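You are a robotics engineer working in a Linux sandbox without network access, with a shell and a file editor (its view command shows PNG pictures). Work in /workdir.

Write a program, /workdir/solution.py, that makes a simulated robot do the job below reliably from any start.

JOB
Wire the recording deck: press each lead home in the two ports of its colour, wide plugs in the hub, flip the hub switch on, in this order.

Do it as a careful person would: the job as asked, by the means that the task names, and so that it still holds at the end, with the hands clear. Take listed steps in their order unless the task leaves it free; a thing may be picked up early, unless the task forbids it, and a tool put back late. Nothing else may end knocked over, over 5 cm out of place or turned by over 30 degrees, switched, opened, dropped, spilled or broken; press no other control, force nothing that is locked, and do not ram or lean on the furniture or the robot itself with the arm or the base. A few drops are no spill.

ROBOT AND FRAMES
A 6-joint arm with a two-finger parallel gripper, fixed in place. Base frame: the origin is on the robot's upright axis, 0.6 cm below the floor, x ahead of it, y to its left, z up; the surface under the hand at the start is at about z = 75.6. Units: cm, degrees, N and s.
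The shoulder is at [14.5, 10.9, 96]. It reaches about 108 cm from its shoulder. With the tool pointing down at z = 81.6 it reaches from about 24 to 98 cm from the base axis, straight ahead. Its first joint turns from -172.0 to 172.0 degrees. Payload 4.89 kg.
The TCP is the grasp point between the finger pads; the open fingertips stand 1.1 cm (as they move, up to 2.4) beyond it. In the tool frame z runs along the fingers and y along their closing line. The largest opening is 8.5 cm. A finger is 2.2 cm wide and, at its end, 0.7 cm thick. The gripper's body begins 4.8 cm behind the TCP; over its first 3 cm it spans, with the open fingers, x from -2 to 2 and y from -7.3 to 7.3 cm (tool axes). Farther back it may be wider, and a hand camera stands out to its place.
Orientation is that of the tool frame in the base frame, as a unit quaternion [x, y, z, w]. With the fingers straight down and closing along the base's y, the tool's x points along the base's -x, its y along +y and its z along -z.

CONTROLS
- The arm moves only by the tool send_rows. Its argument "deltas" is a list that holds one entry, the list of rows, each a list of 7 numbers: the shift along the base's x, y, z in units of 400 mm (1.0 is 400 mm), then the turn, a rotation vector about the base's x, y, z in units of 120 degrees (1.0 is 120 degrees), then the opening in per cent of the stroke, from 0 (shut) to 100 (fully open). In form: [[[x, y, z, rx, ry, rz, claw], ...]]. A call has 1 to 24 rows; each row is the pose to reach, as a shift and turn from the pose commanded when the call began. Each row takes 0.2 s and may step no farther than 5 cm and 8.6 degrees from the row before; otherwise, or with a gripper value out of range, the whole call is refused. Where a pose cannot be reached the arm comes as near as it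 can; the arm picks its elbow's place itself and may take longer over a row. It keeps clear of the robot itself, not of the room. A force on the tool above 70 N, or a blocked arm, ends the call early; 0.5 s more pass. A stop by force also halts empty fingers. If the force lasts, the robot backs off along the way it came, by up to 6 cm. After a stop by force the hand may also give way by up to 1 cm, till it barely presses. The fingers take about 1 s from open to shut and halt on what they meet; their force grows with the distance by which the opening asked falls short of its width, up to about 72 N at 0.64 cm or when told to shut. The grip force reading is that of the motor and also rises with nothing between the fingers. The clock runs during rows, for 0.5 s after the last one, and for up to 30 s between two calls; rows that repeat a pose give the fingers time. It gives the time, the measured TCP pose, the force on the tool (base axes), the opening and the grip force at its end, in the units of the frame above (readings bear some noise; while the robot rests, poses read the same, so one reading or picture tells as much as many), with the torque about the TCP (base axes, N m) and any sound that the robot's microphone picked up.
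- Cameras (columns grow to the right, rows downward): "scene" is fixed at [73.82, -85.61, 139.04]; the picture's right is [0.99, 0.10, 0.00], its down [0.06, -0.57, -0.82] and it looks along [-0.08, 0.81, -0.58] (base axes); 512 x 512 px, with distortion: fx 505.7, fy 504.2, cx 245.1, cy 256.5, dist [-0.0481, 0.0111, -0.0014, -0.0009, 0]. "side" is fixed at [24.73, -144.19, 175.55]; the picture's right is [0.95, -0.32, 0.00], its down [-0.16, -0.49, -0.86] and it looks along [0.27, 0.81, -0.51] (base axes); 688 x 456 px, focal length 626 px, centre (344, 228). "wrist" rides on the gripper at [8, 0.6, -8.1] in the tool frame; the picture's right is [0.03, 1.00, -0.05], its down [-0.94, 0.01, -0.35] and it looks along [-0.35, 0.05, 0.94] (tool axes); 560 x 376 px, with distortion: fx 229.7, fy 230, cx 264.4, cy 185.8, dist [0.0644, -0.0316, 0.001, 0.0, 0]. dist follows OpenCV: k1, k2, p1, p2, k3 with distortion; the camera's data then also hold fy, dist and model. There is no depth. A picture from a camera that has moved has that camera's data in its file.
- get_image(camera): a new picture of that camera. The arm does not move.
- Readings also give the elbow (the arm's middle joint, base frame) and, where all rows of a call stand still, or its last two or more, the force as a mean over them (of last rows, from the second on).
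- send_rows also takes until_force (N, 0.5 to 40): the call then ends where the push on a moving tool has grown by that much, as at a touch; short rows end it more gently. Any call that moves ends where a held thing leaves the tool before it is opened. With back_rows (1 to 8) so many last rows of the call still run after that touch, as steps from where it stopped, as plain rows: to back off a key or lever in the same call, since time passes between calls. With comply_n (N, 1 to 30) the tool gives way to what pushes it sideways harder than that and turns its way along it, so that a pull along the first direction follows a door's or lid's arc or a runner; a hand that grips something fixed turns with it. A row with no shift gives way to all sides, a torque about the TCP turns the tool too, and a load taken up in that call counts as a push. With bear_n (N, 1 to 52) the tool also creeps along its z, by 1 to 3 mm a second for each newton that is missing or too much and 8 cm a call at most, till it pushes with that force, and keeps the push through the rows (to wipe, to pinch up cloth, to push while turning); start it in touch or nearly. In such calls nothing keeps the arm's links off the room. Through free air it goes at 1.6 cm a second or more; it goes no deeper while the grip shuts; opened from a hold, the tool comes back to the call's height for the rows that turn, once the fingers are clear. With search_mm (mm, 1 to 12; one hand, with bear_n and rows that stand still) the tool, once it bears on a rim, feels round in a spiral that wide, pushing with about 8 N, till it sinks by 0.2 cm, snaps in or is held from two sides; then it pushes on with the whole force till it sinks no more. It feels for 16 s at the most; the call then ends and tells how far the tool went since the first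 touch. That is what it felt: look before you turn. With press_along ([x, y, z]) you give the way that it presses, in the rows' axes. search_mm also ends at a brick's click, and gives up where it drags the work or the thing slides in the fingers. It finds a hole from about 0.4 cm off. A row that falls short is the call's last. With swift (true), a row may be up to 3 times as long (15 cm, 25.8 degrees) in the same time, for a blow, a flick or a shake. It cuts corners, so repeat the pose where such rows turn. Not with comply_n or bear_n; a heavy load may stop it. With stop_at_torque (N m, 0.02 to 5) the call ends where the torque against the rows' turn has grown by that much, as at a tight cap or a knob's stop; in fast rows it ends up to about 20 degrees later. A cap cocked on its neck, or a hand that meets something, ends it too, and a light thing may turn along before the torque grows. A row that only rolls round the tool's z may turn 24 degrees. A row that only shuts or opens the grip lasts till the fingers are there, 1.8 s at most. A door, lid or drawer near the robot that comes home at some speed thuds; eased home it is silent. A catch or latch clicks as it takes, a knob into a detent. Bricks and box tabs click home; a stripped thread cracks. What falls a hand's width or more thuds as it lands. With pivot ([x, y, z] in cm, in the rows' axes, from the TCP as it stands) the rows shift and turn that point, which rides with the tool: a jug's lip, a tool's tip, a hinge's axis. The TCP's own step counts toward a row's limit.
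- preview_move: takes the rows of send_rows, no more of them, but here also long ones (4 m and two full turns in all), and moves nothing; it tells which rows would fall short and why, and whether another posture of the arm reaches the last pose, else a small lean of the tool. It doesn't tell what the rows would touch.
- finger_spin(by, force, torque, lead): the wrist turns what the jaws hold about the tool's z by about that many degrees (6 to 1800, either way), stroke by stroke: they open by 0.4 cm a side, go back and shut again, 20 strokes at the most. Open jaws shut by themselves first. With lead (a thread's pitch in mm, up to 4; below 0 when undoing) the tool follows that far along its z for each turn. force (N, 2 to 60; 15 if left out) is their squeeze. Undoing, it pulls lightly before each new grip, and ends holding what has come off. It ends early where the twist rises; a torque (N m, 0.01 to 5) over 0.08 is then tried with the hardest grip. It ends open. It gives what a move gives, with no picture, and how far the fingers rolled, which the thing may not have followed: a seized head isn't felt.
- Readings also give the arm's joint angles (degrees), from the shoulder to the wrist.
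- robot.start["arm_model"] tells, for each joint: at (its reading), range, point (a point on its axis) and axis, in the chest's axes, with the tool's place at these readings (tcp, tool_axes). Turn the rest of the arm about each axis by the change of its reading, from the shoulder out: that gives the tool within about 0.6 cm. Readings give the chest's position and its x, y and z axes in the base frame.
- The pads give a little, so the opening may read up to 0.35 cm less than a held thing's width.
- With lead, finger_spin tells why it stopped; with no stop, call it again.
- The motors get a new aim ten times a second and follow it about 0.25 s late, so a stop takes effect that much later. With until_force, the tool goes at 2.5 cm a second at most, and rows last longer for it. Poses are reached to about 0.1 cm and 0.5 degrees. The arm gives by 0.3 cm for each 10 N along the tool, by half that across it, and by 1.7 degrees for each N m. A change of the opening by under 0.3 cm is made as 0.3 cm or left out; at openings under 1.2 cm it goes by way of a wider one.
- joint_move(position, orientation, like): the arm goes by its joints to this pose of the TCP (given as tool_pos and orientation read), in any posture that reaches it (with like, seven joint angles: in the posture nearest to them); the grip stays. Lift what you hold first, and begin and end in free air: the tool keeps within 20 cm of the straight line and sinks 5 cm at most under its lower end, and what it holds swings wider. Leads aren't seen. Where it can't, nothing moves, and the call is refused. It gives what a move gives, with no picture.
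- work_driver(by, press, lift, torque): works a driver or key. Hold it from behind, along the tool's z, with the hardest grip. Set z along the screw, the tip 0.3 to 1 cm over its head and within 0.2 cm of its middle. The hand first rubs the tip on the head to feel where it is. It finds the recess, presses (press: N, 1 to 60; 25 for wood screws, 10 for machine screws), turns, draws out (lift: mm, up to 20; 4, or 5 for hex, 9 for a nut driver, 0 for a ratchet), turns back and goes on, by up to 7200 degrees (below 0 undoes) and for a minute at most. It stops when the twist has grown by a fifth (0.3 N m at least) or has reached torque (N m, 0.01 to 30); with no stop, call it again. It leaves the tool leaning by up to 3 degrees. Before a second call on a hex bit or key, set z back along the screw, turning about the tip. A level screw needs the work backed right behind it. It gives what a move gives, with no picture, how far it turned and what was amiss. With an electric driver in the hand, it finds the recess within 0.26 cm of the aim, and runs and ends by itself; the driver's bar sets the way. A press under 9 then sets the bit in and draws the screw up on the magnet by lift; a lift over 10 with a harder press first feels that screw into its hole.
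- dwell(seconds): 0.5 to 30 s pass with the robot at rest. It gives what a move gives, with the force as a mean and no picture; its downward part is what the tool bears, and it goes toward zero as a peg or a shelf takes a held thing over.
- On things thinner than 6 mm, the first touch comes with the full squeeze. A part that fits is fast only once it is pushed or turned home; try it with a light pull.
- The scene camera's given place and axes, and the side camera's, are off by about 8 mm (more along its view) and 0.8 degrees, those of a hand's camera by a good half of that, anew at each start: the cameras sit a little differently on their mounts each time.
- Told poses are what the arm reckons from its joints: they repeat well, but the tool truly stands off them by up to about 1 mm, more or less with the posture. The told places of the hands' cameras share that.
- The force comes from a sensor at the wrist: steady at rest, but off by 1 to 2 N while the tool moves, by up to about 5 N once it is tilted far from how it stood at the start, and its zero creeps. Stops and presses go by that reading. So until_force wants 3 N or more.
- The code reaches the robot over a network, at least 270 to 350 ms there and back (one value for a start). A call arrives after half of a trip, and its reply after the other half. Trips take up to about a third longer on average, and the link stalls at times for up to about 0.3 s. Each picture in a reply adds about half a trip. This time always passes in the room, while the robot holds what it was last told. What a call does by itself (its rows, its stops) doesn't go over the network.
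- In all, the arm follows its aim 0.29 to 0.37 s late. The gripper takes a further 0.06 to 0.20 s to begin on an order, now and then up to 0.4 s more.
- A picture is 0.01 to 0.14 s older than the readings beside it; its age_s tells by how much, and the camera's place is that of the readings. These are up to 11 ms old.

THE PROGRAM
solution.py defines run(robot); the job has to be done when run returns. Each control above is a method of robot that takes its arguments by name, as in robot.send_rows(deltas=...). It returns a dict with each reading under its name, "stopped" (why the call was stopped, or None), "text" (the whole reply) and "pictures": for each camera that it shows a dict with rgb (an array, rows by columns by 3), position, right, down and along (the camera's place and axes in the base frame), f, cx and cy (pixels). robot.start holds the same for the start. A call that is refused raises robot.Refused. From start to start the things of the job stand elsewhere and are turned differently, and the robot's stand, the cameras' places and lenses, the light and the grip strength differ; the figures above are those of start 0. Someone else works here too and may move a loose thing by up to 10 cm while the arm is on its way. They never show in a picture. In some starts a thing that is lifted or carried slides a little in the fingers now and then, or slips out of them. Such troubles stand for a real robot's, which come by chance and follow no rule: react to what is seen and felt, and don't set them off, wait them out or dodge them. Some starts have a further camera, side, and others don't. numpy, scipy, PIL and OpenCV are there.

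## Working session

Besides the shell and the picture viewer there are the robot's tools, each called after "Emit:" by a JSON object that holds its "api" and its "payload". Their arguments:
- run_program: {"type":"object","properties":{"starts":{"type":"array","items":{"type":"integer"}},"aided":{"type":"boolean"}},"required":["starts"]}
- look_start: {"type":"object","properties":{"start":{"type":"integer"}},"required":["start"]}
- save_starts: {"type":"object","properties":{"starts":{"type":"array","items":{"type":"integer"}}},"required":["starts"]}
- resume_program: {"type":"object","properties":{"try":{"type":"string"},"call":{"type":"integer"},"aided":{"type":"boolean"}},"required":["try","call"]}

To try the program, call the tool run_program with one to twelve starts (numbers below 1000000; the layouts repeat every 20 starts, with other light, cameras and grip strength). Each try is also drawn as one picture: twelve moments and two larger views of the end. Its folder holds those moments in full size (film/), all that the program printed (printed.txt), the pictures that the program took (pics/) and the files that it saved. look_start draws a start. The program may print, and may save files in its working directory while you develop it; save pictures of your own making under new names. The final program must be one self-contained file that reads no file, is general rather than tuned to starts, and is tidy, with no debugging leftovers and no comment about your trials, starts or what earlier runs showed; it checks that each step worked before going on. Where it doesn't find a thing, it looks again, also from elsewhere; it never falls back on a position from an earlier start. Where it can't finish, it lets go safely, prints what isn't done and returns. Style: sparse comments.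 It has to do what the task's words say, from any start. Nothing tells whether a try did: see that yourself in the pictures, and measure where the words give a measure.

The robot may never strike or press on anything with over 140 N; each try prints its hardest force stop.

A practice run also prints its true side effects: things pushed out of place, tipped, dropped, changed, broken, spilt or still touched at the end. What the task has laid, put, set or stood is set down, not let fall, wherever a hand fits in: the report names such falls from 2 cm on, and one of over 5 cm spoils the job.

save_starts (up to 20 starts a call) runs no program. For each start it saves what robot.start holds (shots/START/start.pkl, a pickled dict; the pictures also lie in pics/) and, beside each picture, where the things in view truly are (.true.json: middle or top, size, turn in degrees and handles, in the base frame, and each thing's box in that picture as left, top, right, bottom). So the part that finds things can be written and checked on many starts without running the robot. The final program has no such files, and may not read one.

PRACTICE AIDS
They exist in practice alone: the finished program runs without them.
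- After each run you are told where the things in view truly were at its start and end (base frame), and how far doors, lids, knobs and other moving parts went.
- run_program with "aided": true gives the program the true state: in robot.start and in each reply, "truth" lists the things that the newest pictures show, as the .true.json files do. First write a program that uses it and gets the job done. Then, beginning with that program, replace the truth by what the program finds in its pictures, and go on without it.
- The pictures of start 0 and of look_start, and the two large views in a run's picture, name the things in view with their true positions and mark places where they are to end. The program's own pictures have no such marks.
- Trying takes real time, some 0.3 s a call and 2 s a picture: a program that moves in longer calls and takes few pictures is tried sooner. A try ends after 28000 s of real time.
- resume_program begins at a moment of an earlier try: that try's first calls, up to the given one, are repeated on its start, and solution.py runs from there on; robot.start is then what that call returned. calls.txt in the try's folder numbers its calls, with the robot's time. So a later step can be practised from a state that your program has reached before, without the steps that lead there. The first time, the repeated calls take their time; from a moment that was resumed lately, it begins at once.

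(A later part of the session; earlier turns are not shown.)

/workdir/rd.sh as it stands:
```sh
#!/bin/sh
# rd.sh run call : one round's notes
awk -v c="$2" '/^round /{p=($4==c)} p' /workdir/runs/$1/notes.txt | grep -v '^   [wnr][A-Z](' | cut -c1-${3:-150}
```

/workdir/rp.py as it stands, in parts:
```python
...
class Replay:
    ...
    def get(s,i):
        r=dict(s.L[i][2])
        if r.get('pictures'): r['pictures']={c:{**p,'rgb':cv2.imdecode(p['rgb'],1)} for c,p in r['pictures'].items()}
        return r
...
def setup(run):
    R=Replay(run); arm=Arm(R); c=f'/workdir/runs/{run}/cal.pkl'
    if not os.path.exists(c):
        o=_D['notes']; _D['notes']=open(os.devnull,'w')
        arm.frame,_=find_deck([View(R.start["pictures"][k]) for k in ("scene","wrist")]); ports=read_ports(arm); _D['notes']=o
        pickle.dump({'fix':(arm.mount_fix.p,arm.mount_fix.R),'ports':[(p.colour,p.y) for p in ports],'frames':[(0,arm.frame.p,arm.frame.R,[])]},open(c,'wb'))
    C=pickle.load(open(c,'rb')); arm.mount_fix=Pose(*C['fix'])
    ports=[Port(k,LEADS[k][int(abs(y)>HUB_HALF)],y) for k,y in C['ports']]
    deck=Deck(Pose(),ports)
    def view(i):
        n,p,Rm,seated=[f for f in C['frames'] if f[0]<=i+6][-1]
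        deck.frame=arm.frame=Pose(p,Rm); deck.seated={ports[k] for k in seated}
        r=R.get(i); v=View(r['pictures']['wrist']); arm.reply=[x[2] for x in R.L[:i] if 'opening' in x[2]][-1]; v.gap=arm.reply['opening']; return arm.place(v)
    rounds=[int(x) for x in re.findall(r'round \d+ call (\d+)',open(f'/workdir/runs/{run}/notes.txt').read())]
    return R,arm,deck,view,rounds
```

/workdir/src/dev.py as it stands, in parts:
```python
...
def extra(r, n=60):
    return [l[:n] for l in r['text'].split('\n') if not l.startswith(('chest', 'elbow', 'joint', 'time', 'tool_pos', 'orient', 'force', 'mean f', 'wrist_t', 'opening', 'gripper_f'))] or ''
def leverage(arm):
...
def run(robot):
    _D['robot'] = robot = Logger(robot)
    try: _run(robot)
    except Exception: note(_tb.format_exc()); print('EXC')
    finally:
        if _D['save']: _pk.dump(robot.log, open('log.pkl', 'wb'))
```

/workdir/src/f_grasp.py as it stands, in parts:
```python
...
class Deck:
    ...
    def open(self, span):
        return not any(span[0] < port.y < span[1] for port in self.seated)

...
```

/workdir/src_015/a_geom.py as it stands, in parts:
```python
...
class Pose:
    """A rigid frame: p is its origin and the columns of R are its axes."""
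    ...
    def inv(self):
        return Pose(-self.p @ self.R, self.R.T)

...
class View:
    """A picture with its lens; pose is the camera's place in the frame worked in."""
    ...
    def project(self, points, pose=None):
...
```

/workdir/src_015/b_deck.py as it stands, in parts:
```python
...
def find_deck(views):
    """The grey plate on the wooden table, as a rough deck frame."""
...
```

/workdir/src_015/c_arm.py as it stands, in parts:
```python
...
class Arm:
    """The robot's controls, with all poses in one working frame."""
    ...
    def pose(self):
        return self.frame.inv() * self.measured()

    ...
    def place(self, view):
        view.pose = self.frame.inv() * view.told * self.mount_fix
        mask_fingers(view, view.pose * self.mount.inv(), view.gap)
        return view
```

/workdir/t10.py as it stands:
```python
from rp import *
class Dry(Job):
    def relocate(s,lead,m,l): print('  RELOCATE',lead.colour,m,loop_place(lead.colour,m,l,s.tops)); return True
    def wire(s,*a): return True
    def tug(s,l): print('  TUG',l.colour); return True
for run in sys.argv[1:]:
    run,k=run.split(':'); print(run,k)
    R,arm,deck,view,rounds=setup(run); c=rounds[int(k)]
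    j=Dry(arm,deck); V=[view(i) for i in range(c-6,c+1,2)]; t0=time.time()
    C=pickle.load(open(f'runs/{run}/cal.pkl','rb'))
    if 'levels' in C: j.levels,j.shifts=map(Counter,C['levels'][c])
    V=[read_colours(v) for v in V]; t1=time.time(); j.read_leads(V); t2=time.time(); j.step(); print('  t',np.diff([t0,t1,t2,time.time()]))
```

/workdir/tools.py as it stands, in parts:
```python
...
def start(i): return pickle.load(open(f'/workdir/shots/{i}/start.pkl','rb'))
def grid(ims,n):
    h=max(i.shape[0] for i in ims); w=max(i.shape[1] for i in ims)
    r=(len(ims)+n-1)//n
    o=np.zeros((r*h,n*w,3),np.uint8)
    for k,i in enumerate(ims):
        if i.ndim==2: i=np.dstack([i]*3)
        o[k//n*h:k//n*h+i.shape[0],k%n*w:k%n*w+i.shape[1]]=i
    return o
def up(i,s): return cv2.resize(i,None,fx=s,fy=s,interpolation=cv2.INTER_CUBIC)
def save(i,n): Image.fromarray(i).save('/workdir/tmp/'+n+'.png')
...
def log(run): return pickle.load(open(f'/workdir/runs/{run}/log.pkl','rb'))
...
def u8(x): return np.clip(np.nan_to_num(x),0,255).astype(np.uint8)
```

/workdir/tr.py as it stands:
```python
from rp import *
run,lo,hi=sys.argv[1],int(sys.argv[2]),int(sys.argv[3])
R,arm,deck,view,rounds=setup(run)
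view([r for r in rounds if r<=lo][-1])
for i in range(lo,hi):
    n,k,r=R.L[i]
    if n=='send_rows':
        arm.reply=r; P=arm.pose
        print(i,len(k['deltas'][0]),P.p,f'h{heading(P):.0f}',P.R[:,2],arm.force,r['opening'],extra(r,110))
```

View /workdir/tmp/a.png

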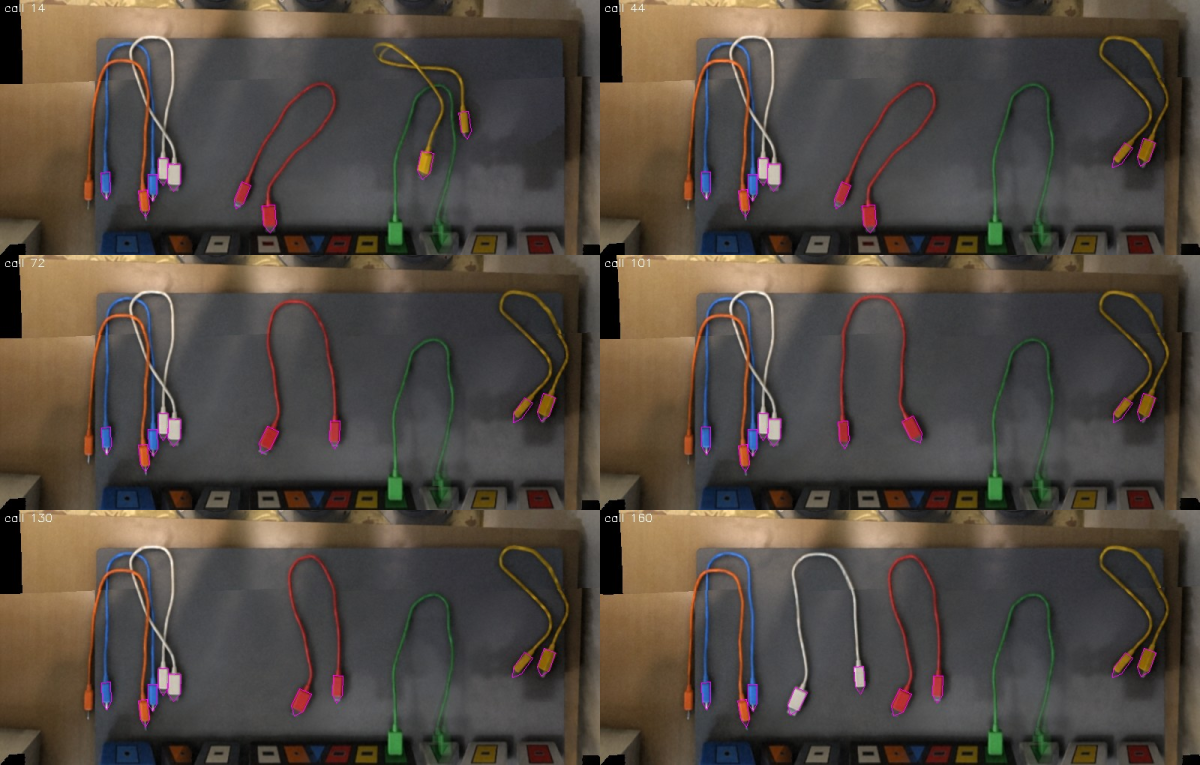

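```bash
cd /workdir && python - <<'E'
from rp import *
ims=[np.array(Image.open(f'runs/015_start0/d{c:04d}_round.jpg'))[30:,420:] for c in (38,184,209,229,363,529,566,604)]
for im,c in zip(ims,(38,184,209,229,363,529,566,604)): pass
R,arm,deck,view,rounds=setup('016_start0'); R2=Replay('017_start0')
out=[]
for i in (40,42,44,32,34,36):
    r=R2.get(i); v=View(r['pictures']['wrist']); view(14); v.gap=8.5; arm.place(v)
    if v.pose.p[1]<5: continue
    q=v.project((-16,26,0.5))*2
    out.append(cv2.getRectSubPix(up(u8(v.rgb*1.5),2),(380,310),(float(q[0]),float(q[1]))))
save(grid(ims+out,4),'a')
E
./rd.sh 015_start0 184 | tail -12
```

```text
round 6 call 184 t 453 seated 2 latched 2 slid 0.0
  plan 1.2 B[-31,-23]2 O[-33,-24]1 R[-12,0]2 W[-24,-20]2 Y[23,35]2
   narrow [-3.47 23.86  0.45] -29 score 0.85 grasp 2.7 cost 2.8
   wide [-2.01 26.22  0.45] -42 score 0.82 grasp 5.1 cost 5.9
  -> move yellow [-25.  16.]
   pinch 1.5 [-19.7  33.6] [-19.38  32.32   0.  ] 8 98
   landed [-0.01  0.02  0.06] 
   shut 0.16 72.2 
   up 0.16 [-0.64 -0.77 -0.7 ] flip True 
  shift [0. 0. 0.] [ 0.  0. -0.] 18 17Traceback (most recent call last):
  File "<stdin>", line 4, in <module>
  File "/workdir/rp.py", line 31, in setup
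    R=Replay(run); arm=Arm(R); c=f'/workdir/runs/{run}/cal.pkl'
                       ~~~^^^
  File "<string>", line 175, in __init__
KeyError: 'wrist'
```

View /workdir/tmp/a.png

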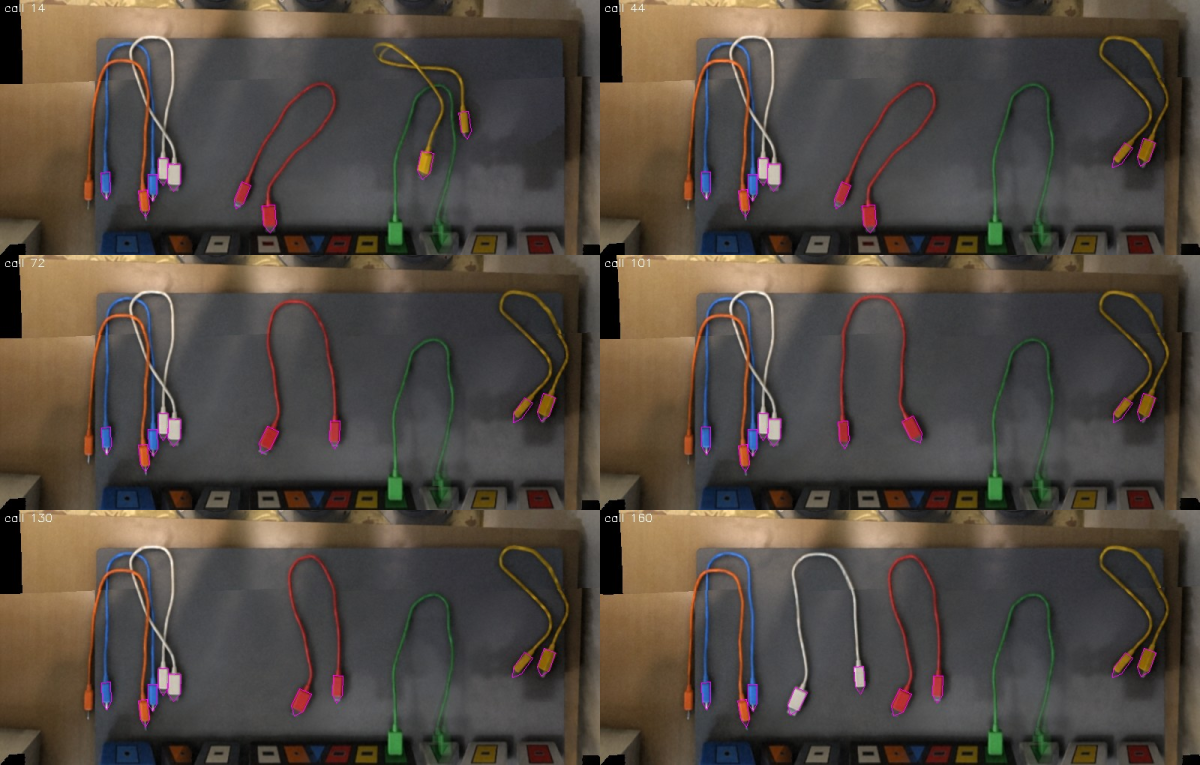

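```bash
cd /workdir && python - <<'E'
s=open('rp.py').read()
a=s.index("    R=Replay(run); arm=Arm(R)"); b=s.index("    C=pickle.load")
s=s[:a]+"    R=Replay(run); arm=Arm.__new__(Arm); arm.latched=0; c=f'/workdir/runs/{run}/cal.pkl'\n"+s[b:]
s=s.replace("arm.mount_fix=Pose(*C['fix'])","arm.mount_fix=Pose(*C['fix']); arm.told_mount=Pose(*C['told']); NV=7 if int(run[:3])>15 else 4").replace("f[0]<=i+6]","f[0]<=i+2*NV-2]")
s=s.replace("    return R,arm,deck,view,rounds","    view.all=lambda c:[view(i) for i in range(c-2*NV+2,c+1,2)]\n    return R,arm,deck,view,rounds")
open('rp.py','w').write(s)
s=open('t10.py').read().replace("[view(i) for i in range(c-6,c+1,2)]","view.all(c)"); open('t10.py','w').write(s)
E
rm tmp/a.png; python - <<'E'
from rp import *
ims=[np.array(Image.open(f'runs/015_start0/d{c:04d}_round.jpg'))[30:,480:] for c in (184,209,363,529,566,604)]
R,arm,deck,view,rounds=setup('016_start0'); R2=Replay('017_start0')
out=[]
for i in (40,42,44,32,34,36):
    r=R2.get(i); v=View(r['pictures']['wrist']); view(14); v.gap=8.5; arm.place(v)
    if v.pose.p[1]<10: continue
    q=v.project((-16,26,0.5))*1.6
    out.append(cv2.getRectSubPix(up(u8(v.rgb*1.5),1.6),(320,310),(float(q[0]),float(q[1]))))
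save(grid(ims+out,4),'a')
E
```

```text
(no output)
```

View /workdir/tmp/a.png

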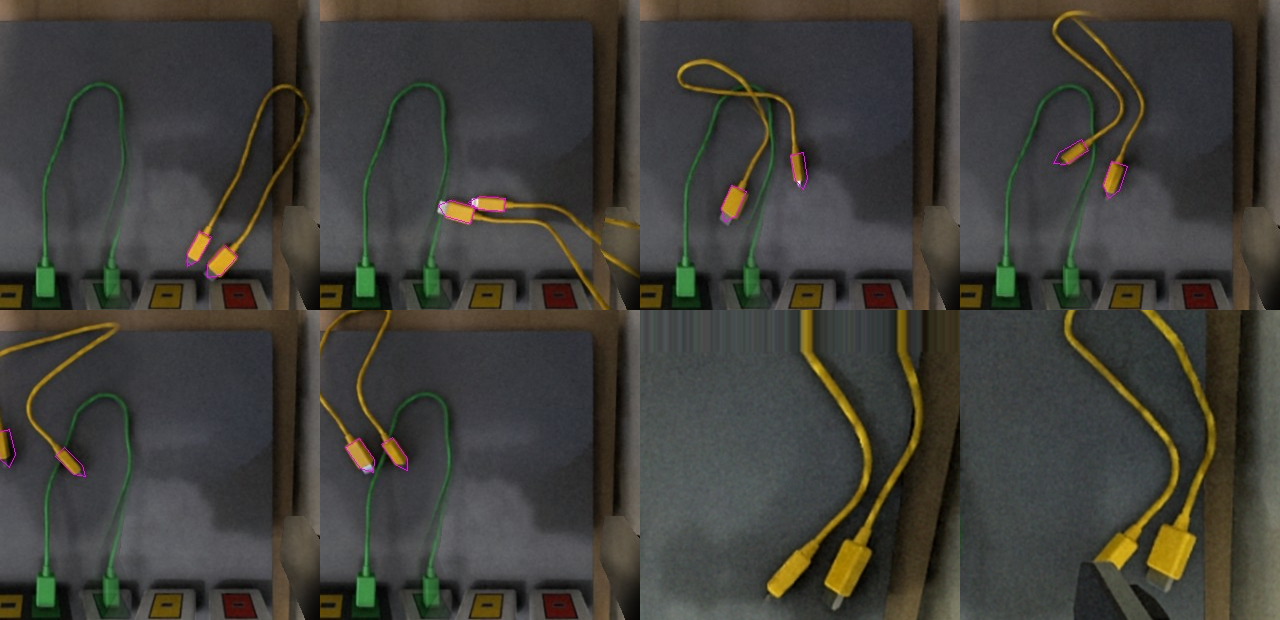

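```bash
cd /workdir && python tr.py 015_start0 190 204 | cut -c1-150; python - <<'E'
from rp import *
ims=[np.array(Image.open(f'runs/015_start4/d{c:04d}_round.jpg'))[30:,a:a+320] for c,a in ((38,60),(245,60),(279,100),(386,200),(411,400),(510,400),(554,400),(607,400))]
save(grid(ims,4),'a')
E
```

```text
190 3 [-19.17  30.94   2.63] h98 [-0.09  0.57 -0.82] [-0.18 -0.99  2.57] 0.16 
191 14 [-10.89  27.25  29.  ] h99 [-0.09  0.57 -0.82] [-0.64 -0.77 -0.7 ] 0.16 
192 1 [-10.89  27.26  29.01] h99 [-0.09  0.57 -0.82] [-0.66 -0.59 -0.84] 0.16 
193 24 [-9.1  17.74 29.16] h-47 [ 0.14 -0.32 -0.94] [ 0.78  0.18 -0.4 ] 0.12 
194 7 [-8.64 17.37 29.22] h-78 [ 0.06 -0.52 -0.85] [ 0.55 -0.18 -0.5 ] 0.12 ['the wrist leant on something, up to 21 N', 'stops so far: 1', 'stopped i
195 10 [-7.78 17.08 29.33] h-81 [ 0.05 -0.53 -0.85] [ 0.9   0.11 -0.1 ] 0.12 ['the wrist leant on something, up to 46 N', 'stops so far: 2', 'stopped 
196 24 [-7.45 17.04 29.06] h-82 [ 0.05 -0.53 -0.85] [ 0.5 -0.4 -0.4] 0.12 ['the wrist leant on something, up to 43 N', 'stops so far: 3', 'stopped in 
197 24 [-7.5  17.04 19.67] h-82 [ 0.05 -0.53 -0.85] [ 0.94 -0.09 -0.1 ] 0.12 ['the wrist leant on something, up to 29 N', 'stops so far: 3']
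198 24 [-7.44 17.05 10.09] h-82 [ 0.05 -0.53 -0.85] [ 1.45 -0.07  0.3 ] 0.12 ['the wrist leant on something, up to 26 N', 'stops so far: 3']
199 19 [-7.37 17.06  3.01] h-82 [ 0.05 -0.53 -0.85] [ 0.89 -0.31  1.1 ] 0.12 ['the wrist leant on something, up to 28 N', 'stops so far: 3']
200 3 [-7.54 17.05  2.85] h-82 [ 0.05 -0.53 -0.85] [ 0.73 -0.51  0.87] 1.32 ['the wrist leant on something, up to 14 N', 'stops so far: 3']
201 8 [-7.54 17.04 10.58] h-82 [ 0.05 -0.53 -0.85] [1.09 0.15 0.3 ] 1.32 ['the wrist leant on something, up to 26 N', 'stops so far: 3']
202 14 [-10.36  23.52  13.6 ] h0 [-0.3  -0.   -0.95] [ 0.14 -0.16 -0.49] 8.52 ['the wrist leant on something, up to 11 N', 'stops so far: 3']
```

View /workdir/tmp/a.png

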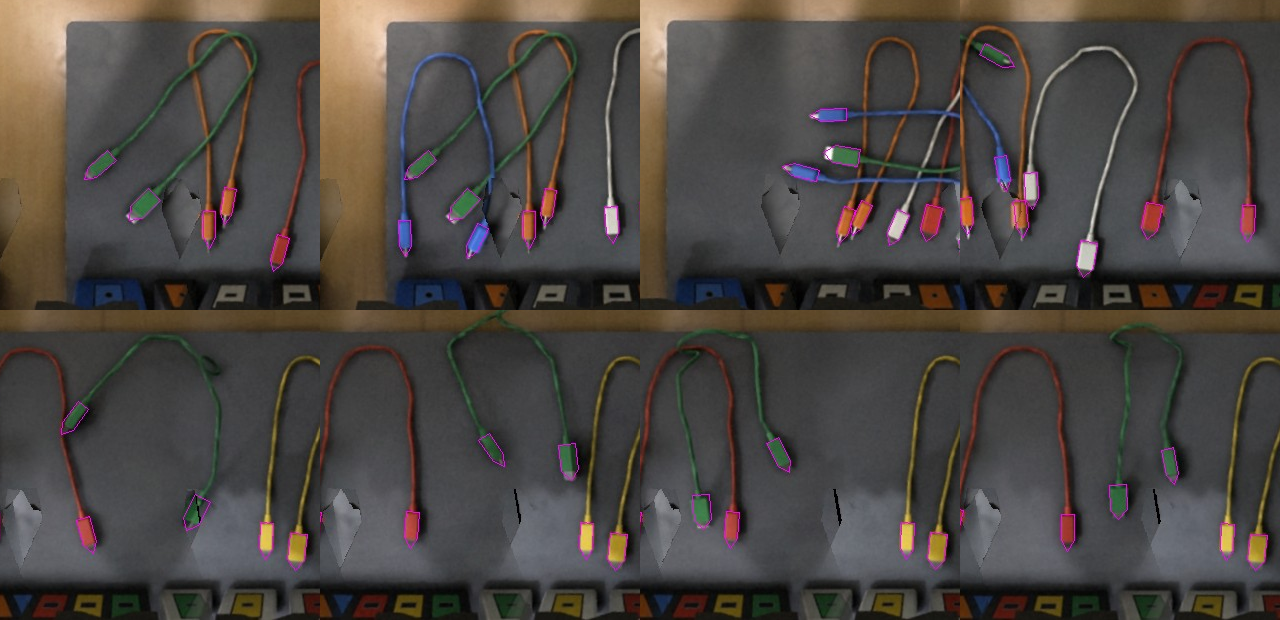

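```bash
cd /workdir && python - <<'E'
from tools import *
import glob,re,collections
C=collections.Counter()
for d in sorted(glob.glob('runs/01[35]*')):
    L=log(d[5:]); last=None
    for i,(n,k,r) in enumerate(L):
        s=r.get('stopped')
        if s: C[re.sub(r'[\d.]+','#',str(s))[:110]]+=1
        if (s and 'left' in str(s)) or 'thud' in str(r.get('heard')): print(d[5:],i,r.get('tool_pos'),last,r.get('opening'),str(s)[:60],r.get('heard'))
        last=r.get('opening',last)
for k,v in C.most_common(): print(v,k)
print(L[40][2].keys())
E
```

```text
013_start5 518 [60.51, -33.07, 87.0] 1.28 8.48 None thud, thud, thud
015_start0 597 [81.98, 7.17, 90.28] 1.92 8.52 None thud
015_start1 554 [70.99, 12.49, 88.22] 2.0 8.53 None thud
015_start7 935 [58.63, -9.28, 84.08] 0.0 0.0 stopped in row 24: the held thing left the tool; the command None
015_start8 469 [78.95, 16.35, 81.49] 1.95 0.81 stopped in row 3: the held thing left the tool; the commande None
015_start8 586 [76.63, 16.61, 87.66] 1.95 1.95 None thud
166 stopped in row #: the force on the tool changed by as much as was asked; the commanded pose now lies on the ro
10 stopped in row #: it sank and bears again, or is held from two sides; the commanded pose is now the measured o
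3 stopped in row #: the arm was blocked; the commanded pose is now the measured one
2 stopped in row #: the held thing left the tool; the commanded pose is now the measured one
dict_keys(['stopped', 'text', 'taken', 'truth', 'pictures'])
```

```bash
cd /workdir && python tr.py 015_start7 929 939 | cut -c1-130; python tr.py 013_start5 512 519 | cut -c1-110; python - <<'E'
from tools import *
print([k for k in log('015_start0')[195][2]])
E
```

```text
929 6 [-23.17   0.83   2.43] h55 [ 0.  0. -1.] [-0.49  0.23  0.5 ] 1.52 
930 3 [-23.18   0.84   2.47] h55 [ 0.  0. -1.] [-0.4   0.05  0.78] 0.2 
931 15 [-14.57  -0.55  29.01] h55 [ 0.  0. -1.] [-0.7   0.04 -0.5 ] 0.08 
932 1 [-14.56  -0.56  29.04] h55 [ 0.  0. -1.] [-0.73 -0.09 -0.45] 0.04 
933 8 [ -8.55 -15.56  29.09] h90 [-0.01  0.01 -1.  ] [-0.49  0.23  0.5 ] 0.0 
934 10 [ -4.55 -15.5   29.09] h90 [-0.01  0.01 -1.  ] [-0.87 -0.37  0.12] 0.0 
935 24 [-20.77 -15.56   8.34] h90 [-0.01  0.01 -1.  ] [-0.22 -0.29  0.  ] 0.0 ['stopped in row 24: the held thing left the tool; t
936 16 [-20.76 -15.57   2.72] h90 [-0.01  0.01 -1.  ] [-0.72 -0.26  0.4 ] 0.0 
937 3 [-20.76 -15.57   2.75] h90 [-0.01  0.01 -1.  ] [-0.69 -0.34  1.11] 1.28 
938 8 [-20.78 -15.56  10.49] h90 [-0.01  0.01 -1.  ] [-0.22 -0.29 -0.3 ] 1.28 
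512 19 [-6.94  6.89 29.94] h-179 [ 0.    0.01 -1.  ] [1.   0.02 0.6 ] 0.29 ['out of reach, approached as far a
513 24 [-24.08   6.88  11.47] h-179 [ 0.    0.01 -1.  ] [0.89 0.52 1.5 ] 0.29 
514 7 [-27.96   6.9    3.69] h-179 [ 0.    0.01 -1.  ] [1.2  0.13 1.1 ] 0.29 
515 21 [-30.48  -0.2    2.6 ] h-88 [-0.01  0.01 -1.  ] [1.29 0.43 0.5 ] 0.29 
516 3 [-30.47  -0.2    2.6 ] h-88 [-0.01  0.01 -1.  ] [0.93 0.4  0.59] 1.28 
517 12 [-33.    -7.27  10.42] h3 [-0.01 -0.   -1.  ] [1.38 0.93 0.6 ] 1.28 
518 14 [-14.01 -34.76  11.5 ] h91 [-0.36  0.   -0.93] [ 1.13  0.74 -0.32] 8.48 ['heard: thud, thud, thud']
['stopped', 'text', 'time', 'tool_pos', 'orientation', 'force', 'wrist_torque', 'opening', 'gripper_force', 'joint angles', 'elbow', "joints allow a turn about the tool's z of", 'the wrist leant on something, up to 46 N', 'chest position', 'chest axes', 'stops so far', 'stopped in row 3', 'pictures']
```

```bash
cd /workdir && python - <<'E'
from rp import *
s=start(0); m=s['arm_model']
print(json.dumps(m)[:1500])
for d in sorted(os.listdir('shots'),key=int):
    s=start(d); f=find_deck([View(s['pictures'][k]) for k in('scene','wrist')])
    print(d,f.p[:2].round(0),round(f.yaw),'shoulder',f.inv()(np.array(s['chest position'])+(0,0,0)).round(0),end=' | ')
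E
```

```text
{"at": [-38.16, 8.97, 0.0, 82.87, 91.81, 90.16, -38.08], "range": [[-170.0, 170.0], [-95.0, 112.0], [0.0, 0.0], [2.0, 164.0], [-66.0, 273.0], [-170.0, 170.0], [-175.0, 175.0]], "point": [[6.0, 0.0, 0.0], [14.53, 10.85, 0.0], [14.53, 10.85, 0.0], [11.64, -3.54, 41.98], [42.45, -27.75, 40.72], [50.3, -17.77, 40.72], [58.14, -23.97, 30.72]], "axis": [[0.0, 0.0, 1.0], [0.6179, 0.7862, 0.0], [0.0, 0.0, 0.0], [0.6179, 0.7862, 0.0], [-0.6179, -0.7862, 0.0], [-0.7862, 0.6179, 0.0004], [-0.002, -0.0019, -1.0]], "slides": [false, false, false, false, false, false, false], "tcp": [58.11, -23.99, 16.52], "tool_axes": [[-1.0, 0.0014, 0.002], [0.0014, 1.0, -0.0019], [-0.002, -0.0019, -1.0]]}
0 [ 87. -18.] -13 shoulder [-88.  -2.  20.] | 1 [ 78. -13.] -6 shoulder [-79.   5.  20.] | 2 [89. -9.] -9 shoulder [-89.  -5.  20.] | 3 [49. 61.] 46 shoulder [-78.  -7.  20.] | 4 [74. 31.] 15 shoulder [-79. -11.  20.] | 5 [75. -1.] -2 shoulder [-75.  -1.  20.] | 6 [69. 27.] 11 shoulder [-73. -13.  20.] | 7 [80.  7.] 2 shoulder [-81.  -4.  20.] | 8 [79. -6.] -10 shoulder [-78.  -9.  20.] | 9 [86. -5.] -10 shoulder [-86. -10.  20.] | 10 [80.  8.] 7 shoulder [-80.   2.  20.] | 11 [86. 19.] 15 shoulder [-88.   4.  20.] | 12 [49. 60.] 49 shoulder [-77.  -3.  20.] | 13 [80. 11.] 5 shoulder [-81.  -4.  20.] | 14 [82. 12.] 6 shoulder [-83.  -4.  20.] | 15 [75.  0.] 6 shoulder [-74.   8.  20.] | 16 [50. 62.] 48 shoulder [-80.  -4.  20.] | 17 [79. 21.] 12 shoulder [-81.  -4.  20.] | 18 [ 79. -12.] -10 shoulder [-80.  -3.  20.] | 19 [86. 12.] 2 shoulder [-86.  -9.  20.] | 20 [ 88. -18.] -13 shoulder [-89.  -2.  20.] | 23 [50. 62.] 44 shoulder [-79.  -9.  20.] | 32 [51. 60.] 49 shoulder [-79.  -1.  20.] | 
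```

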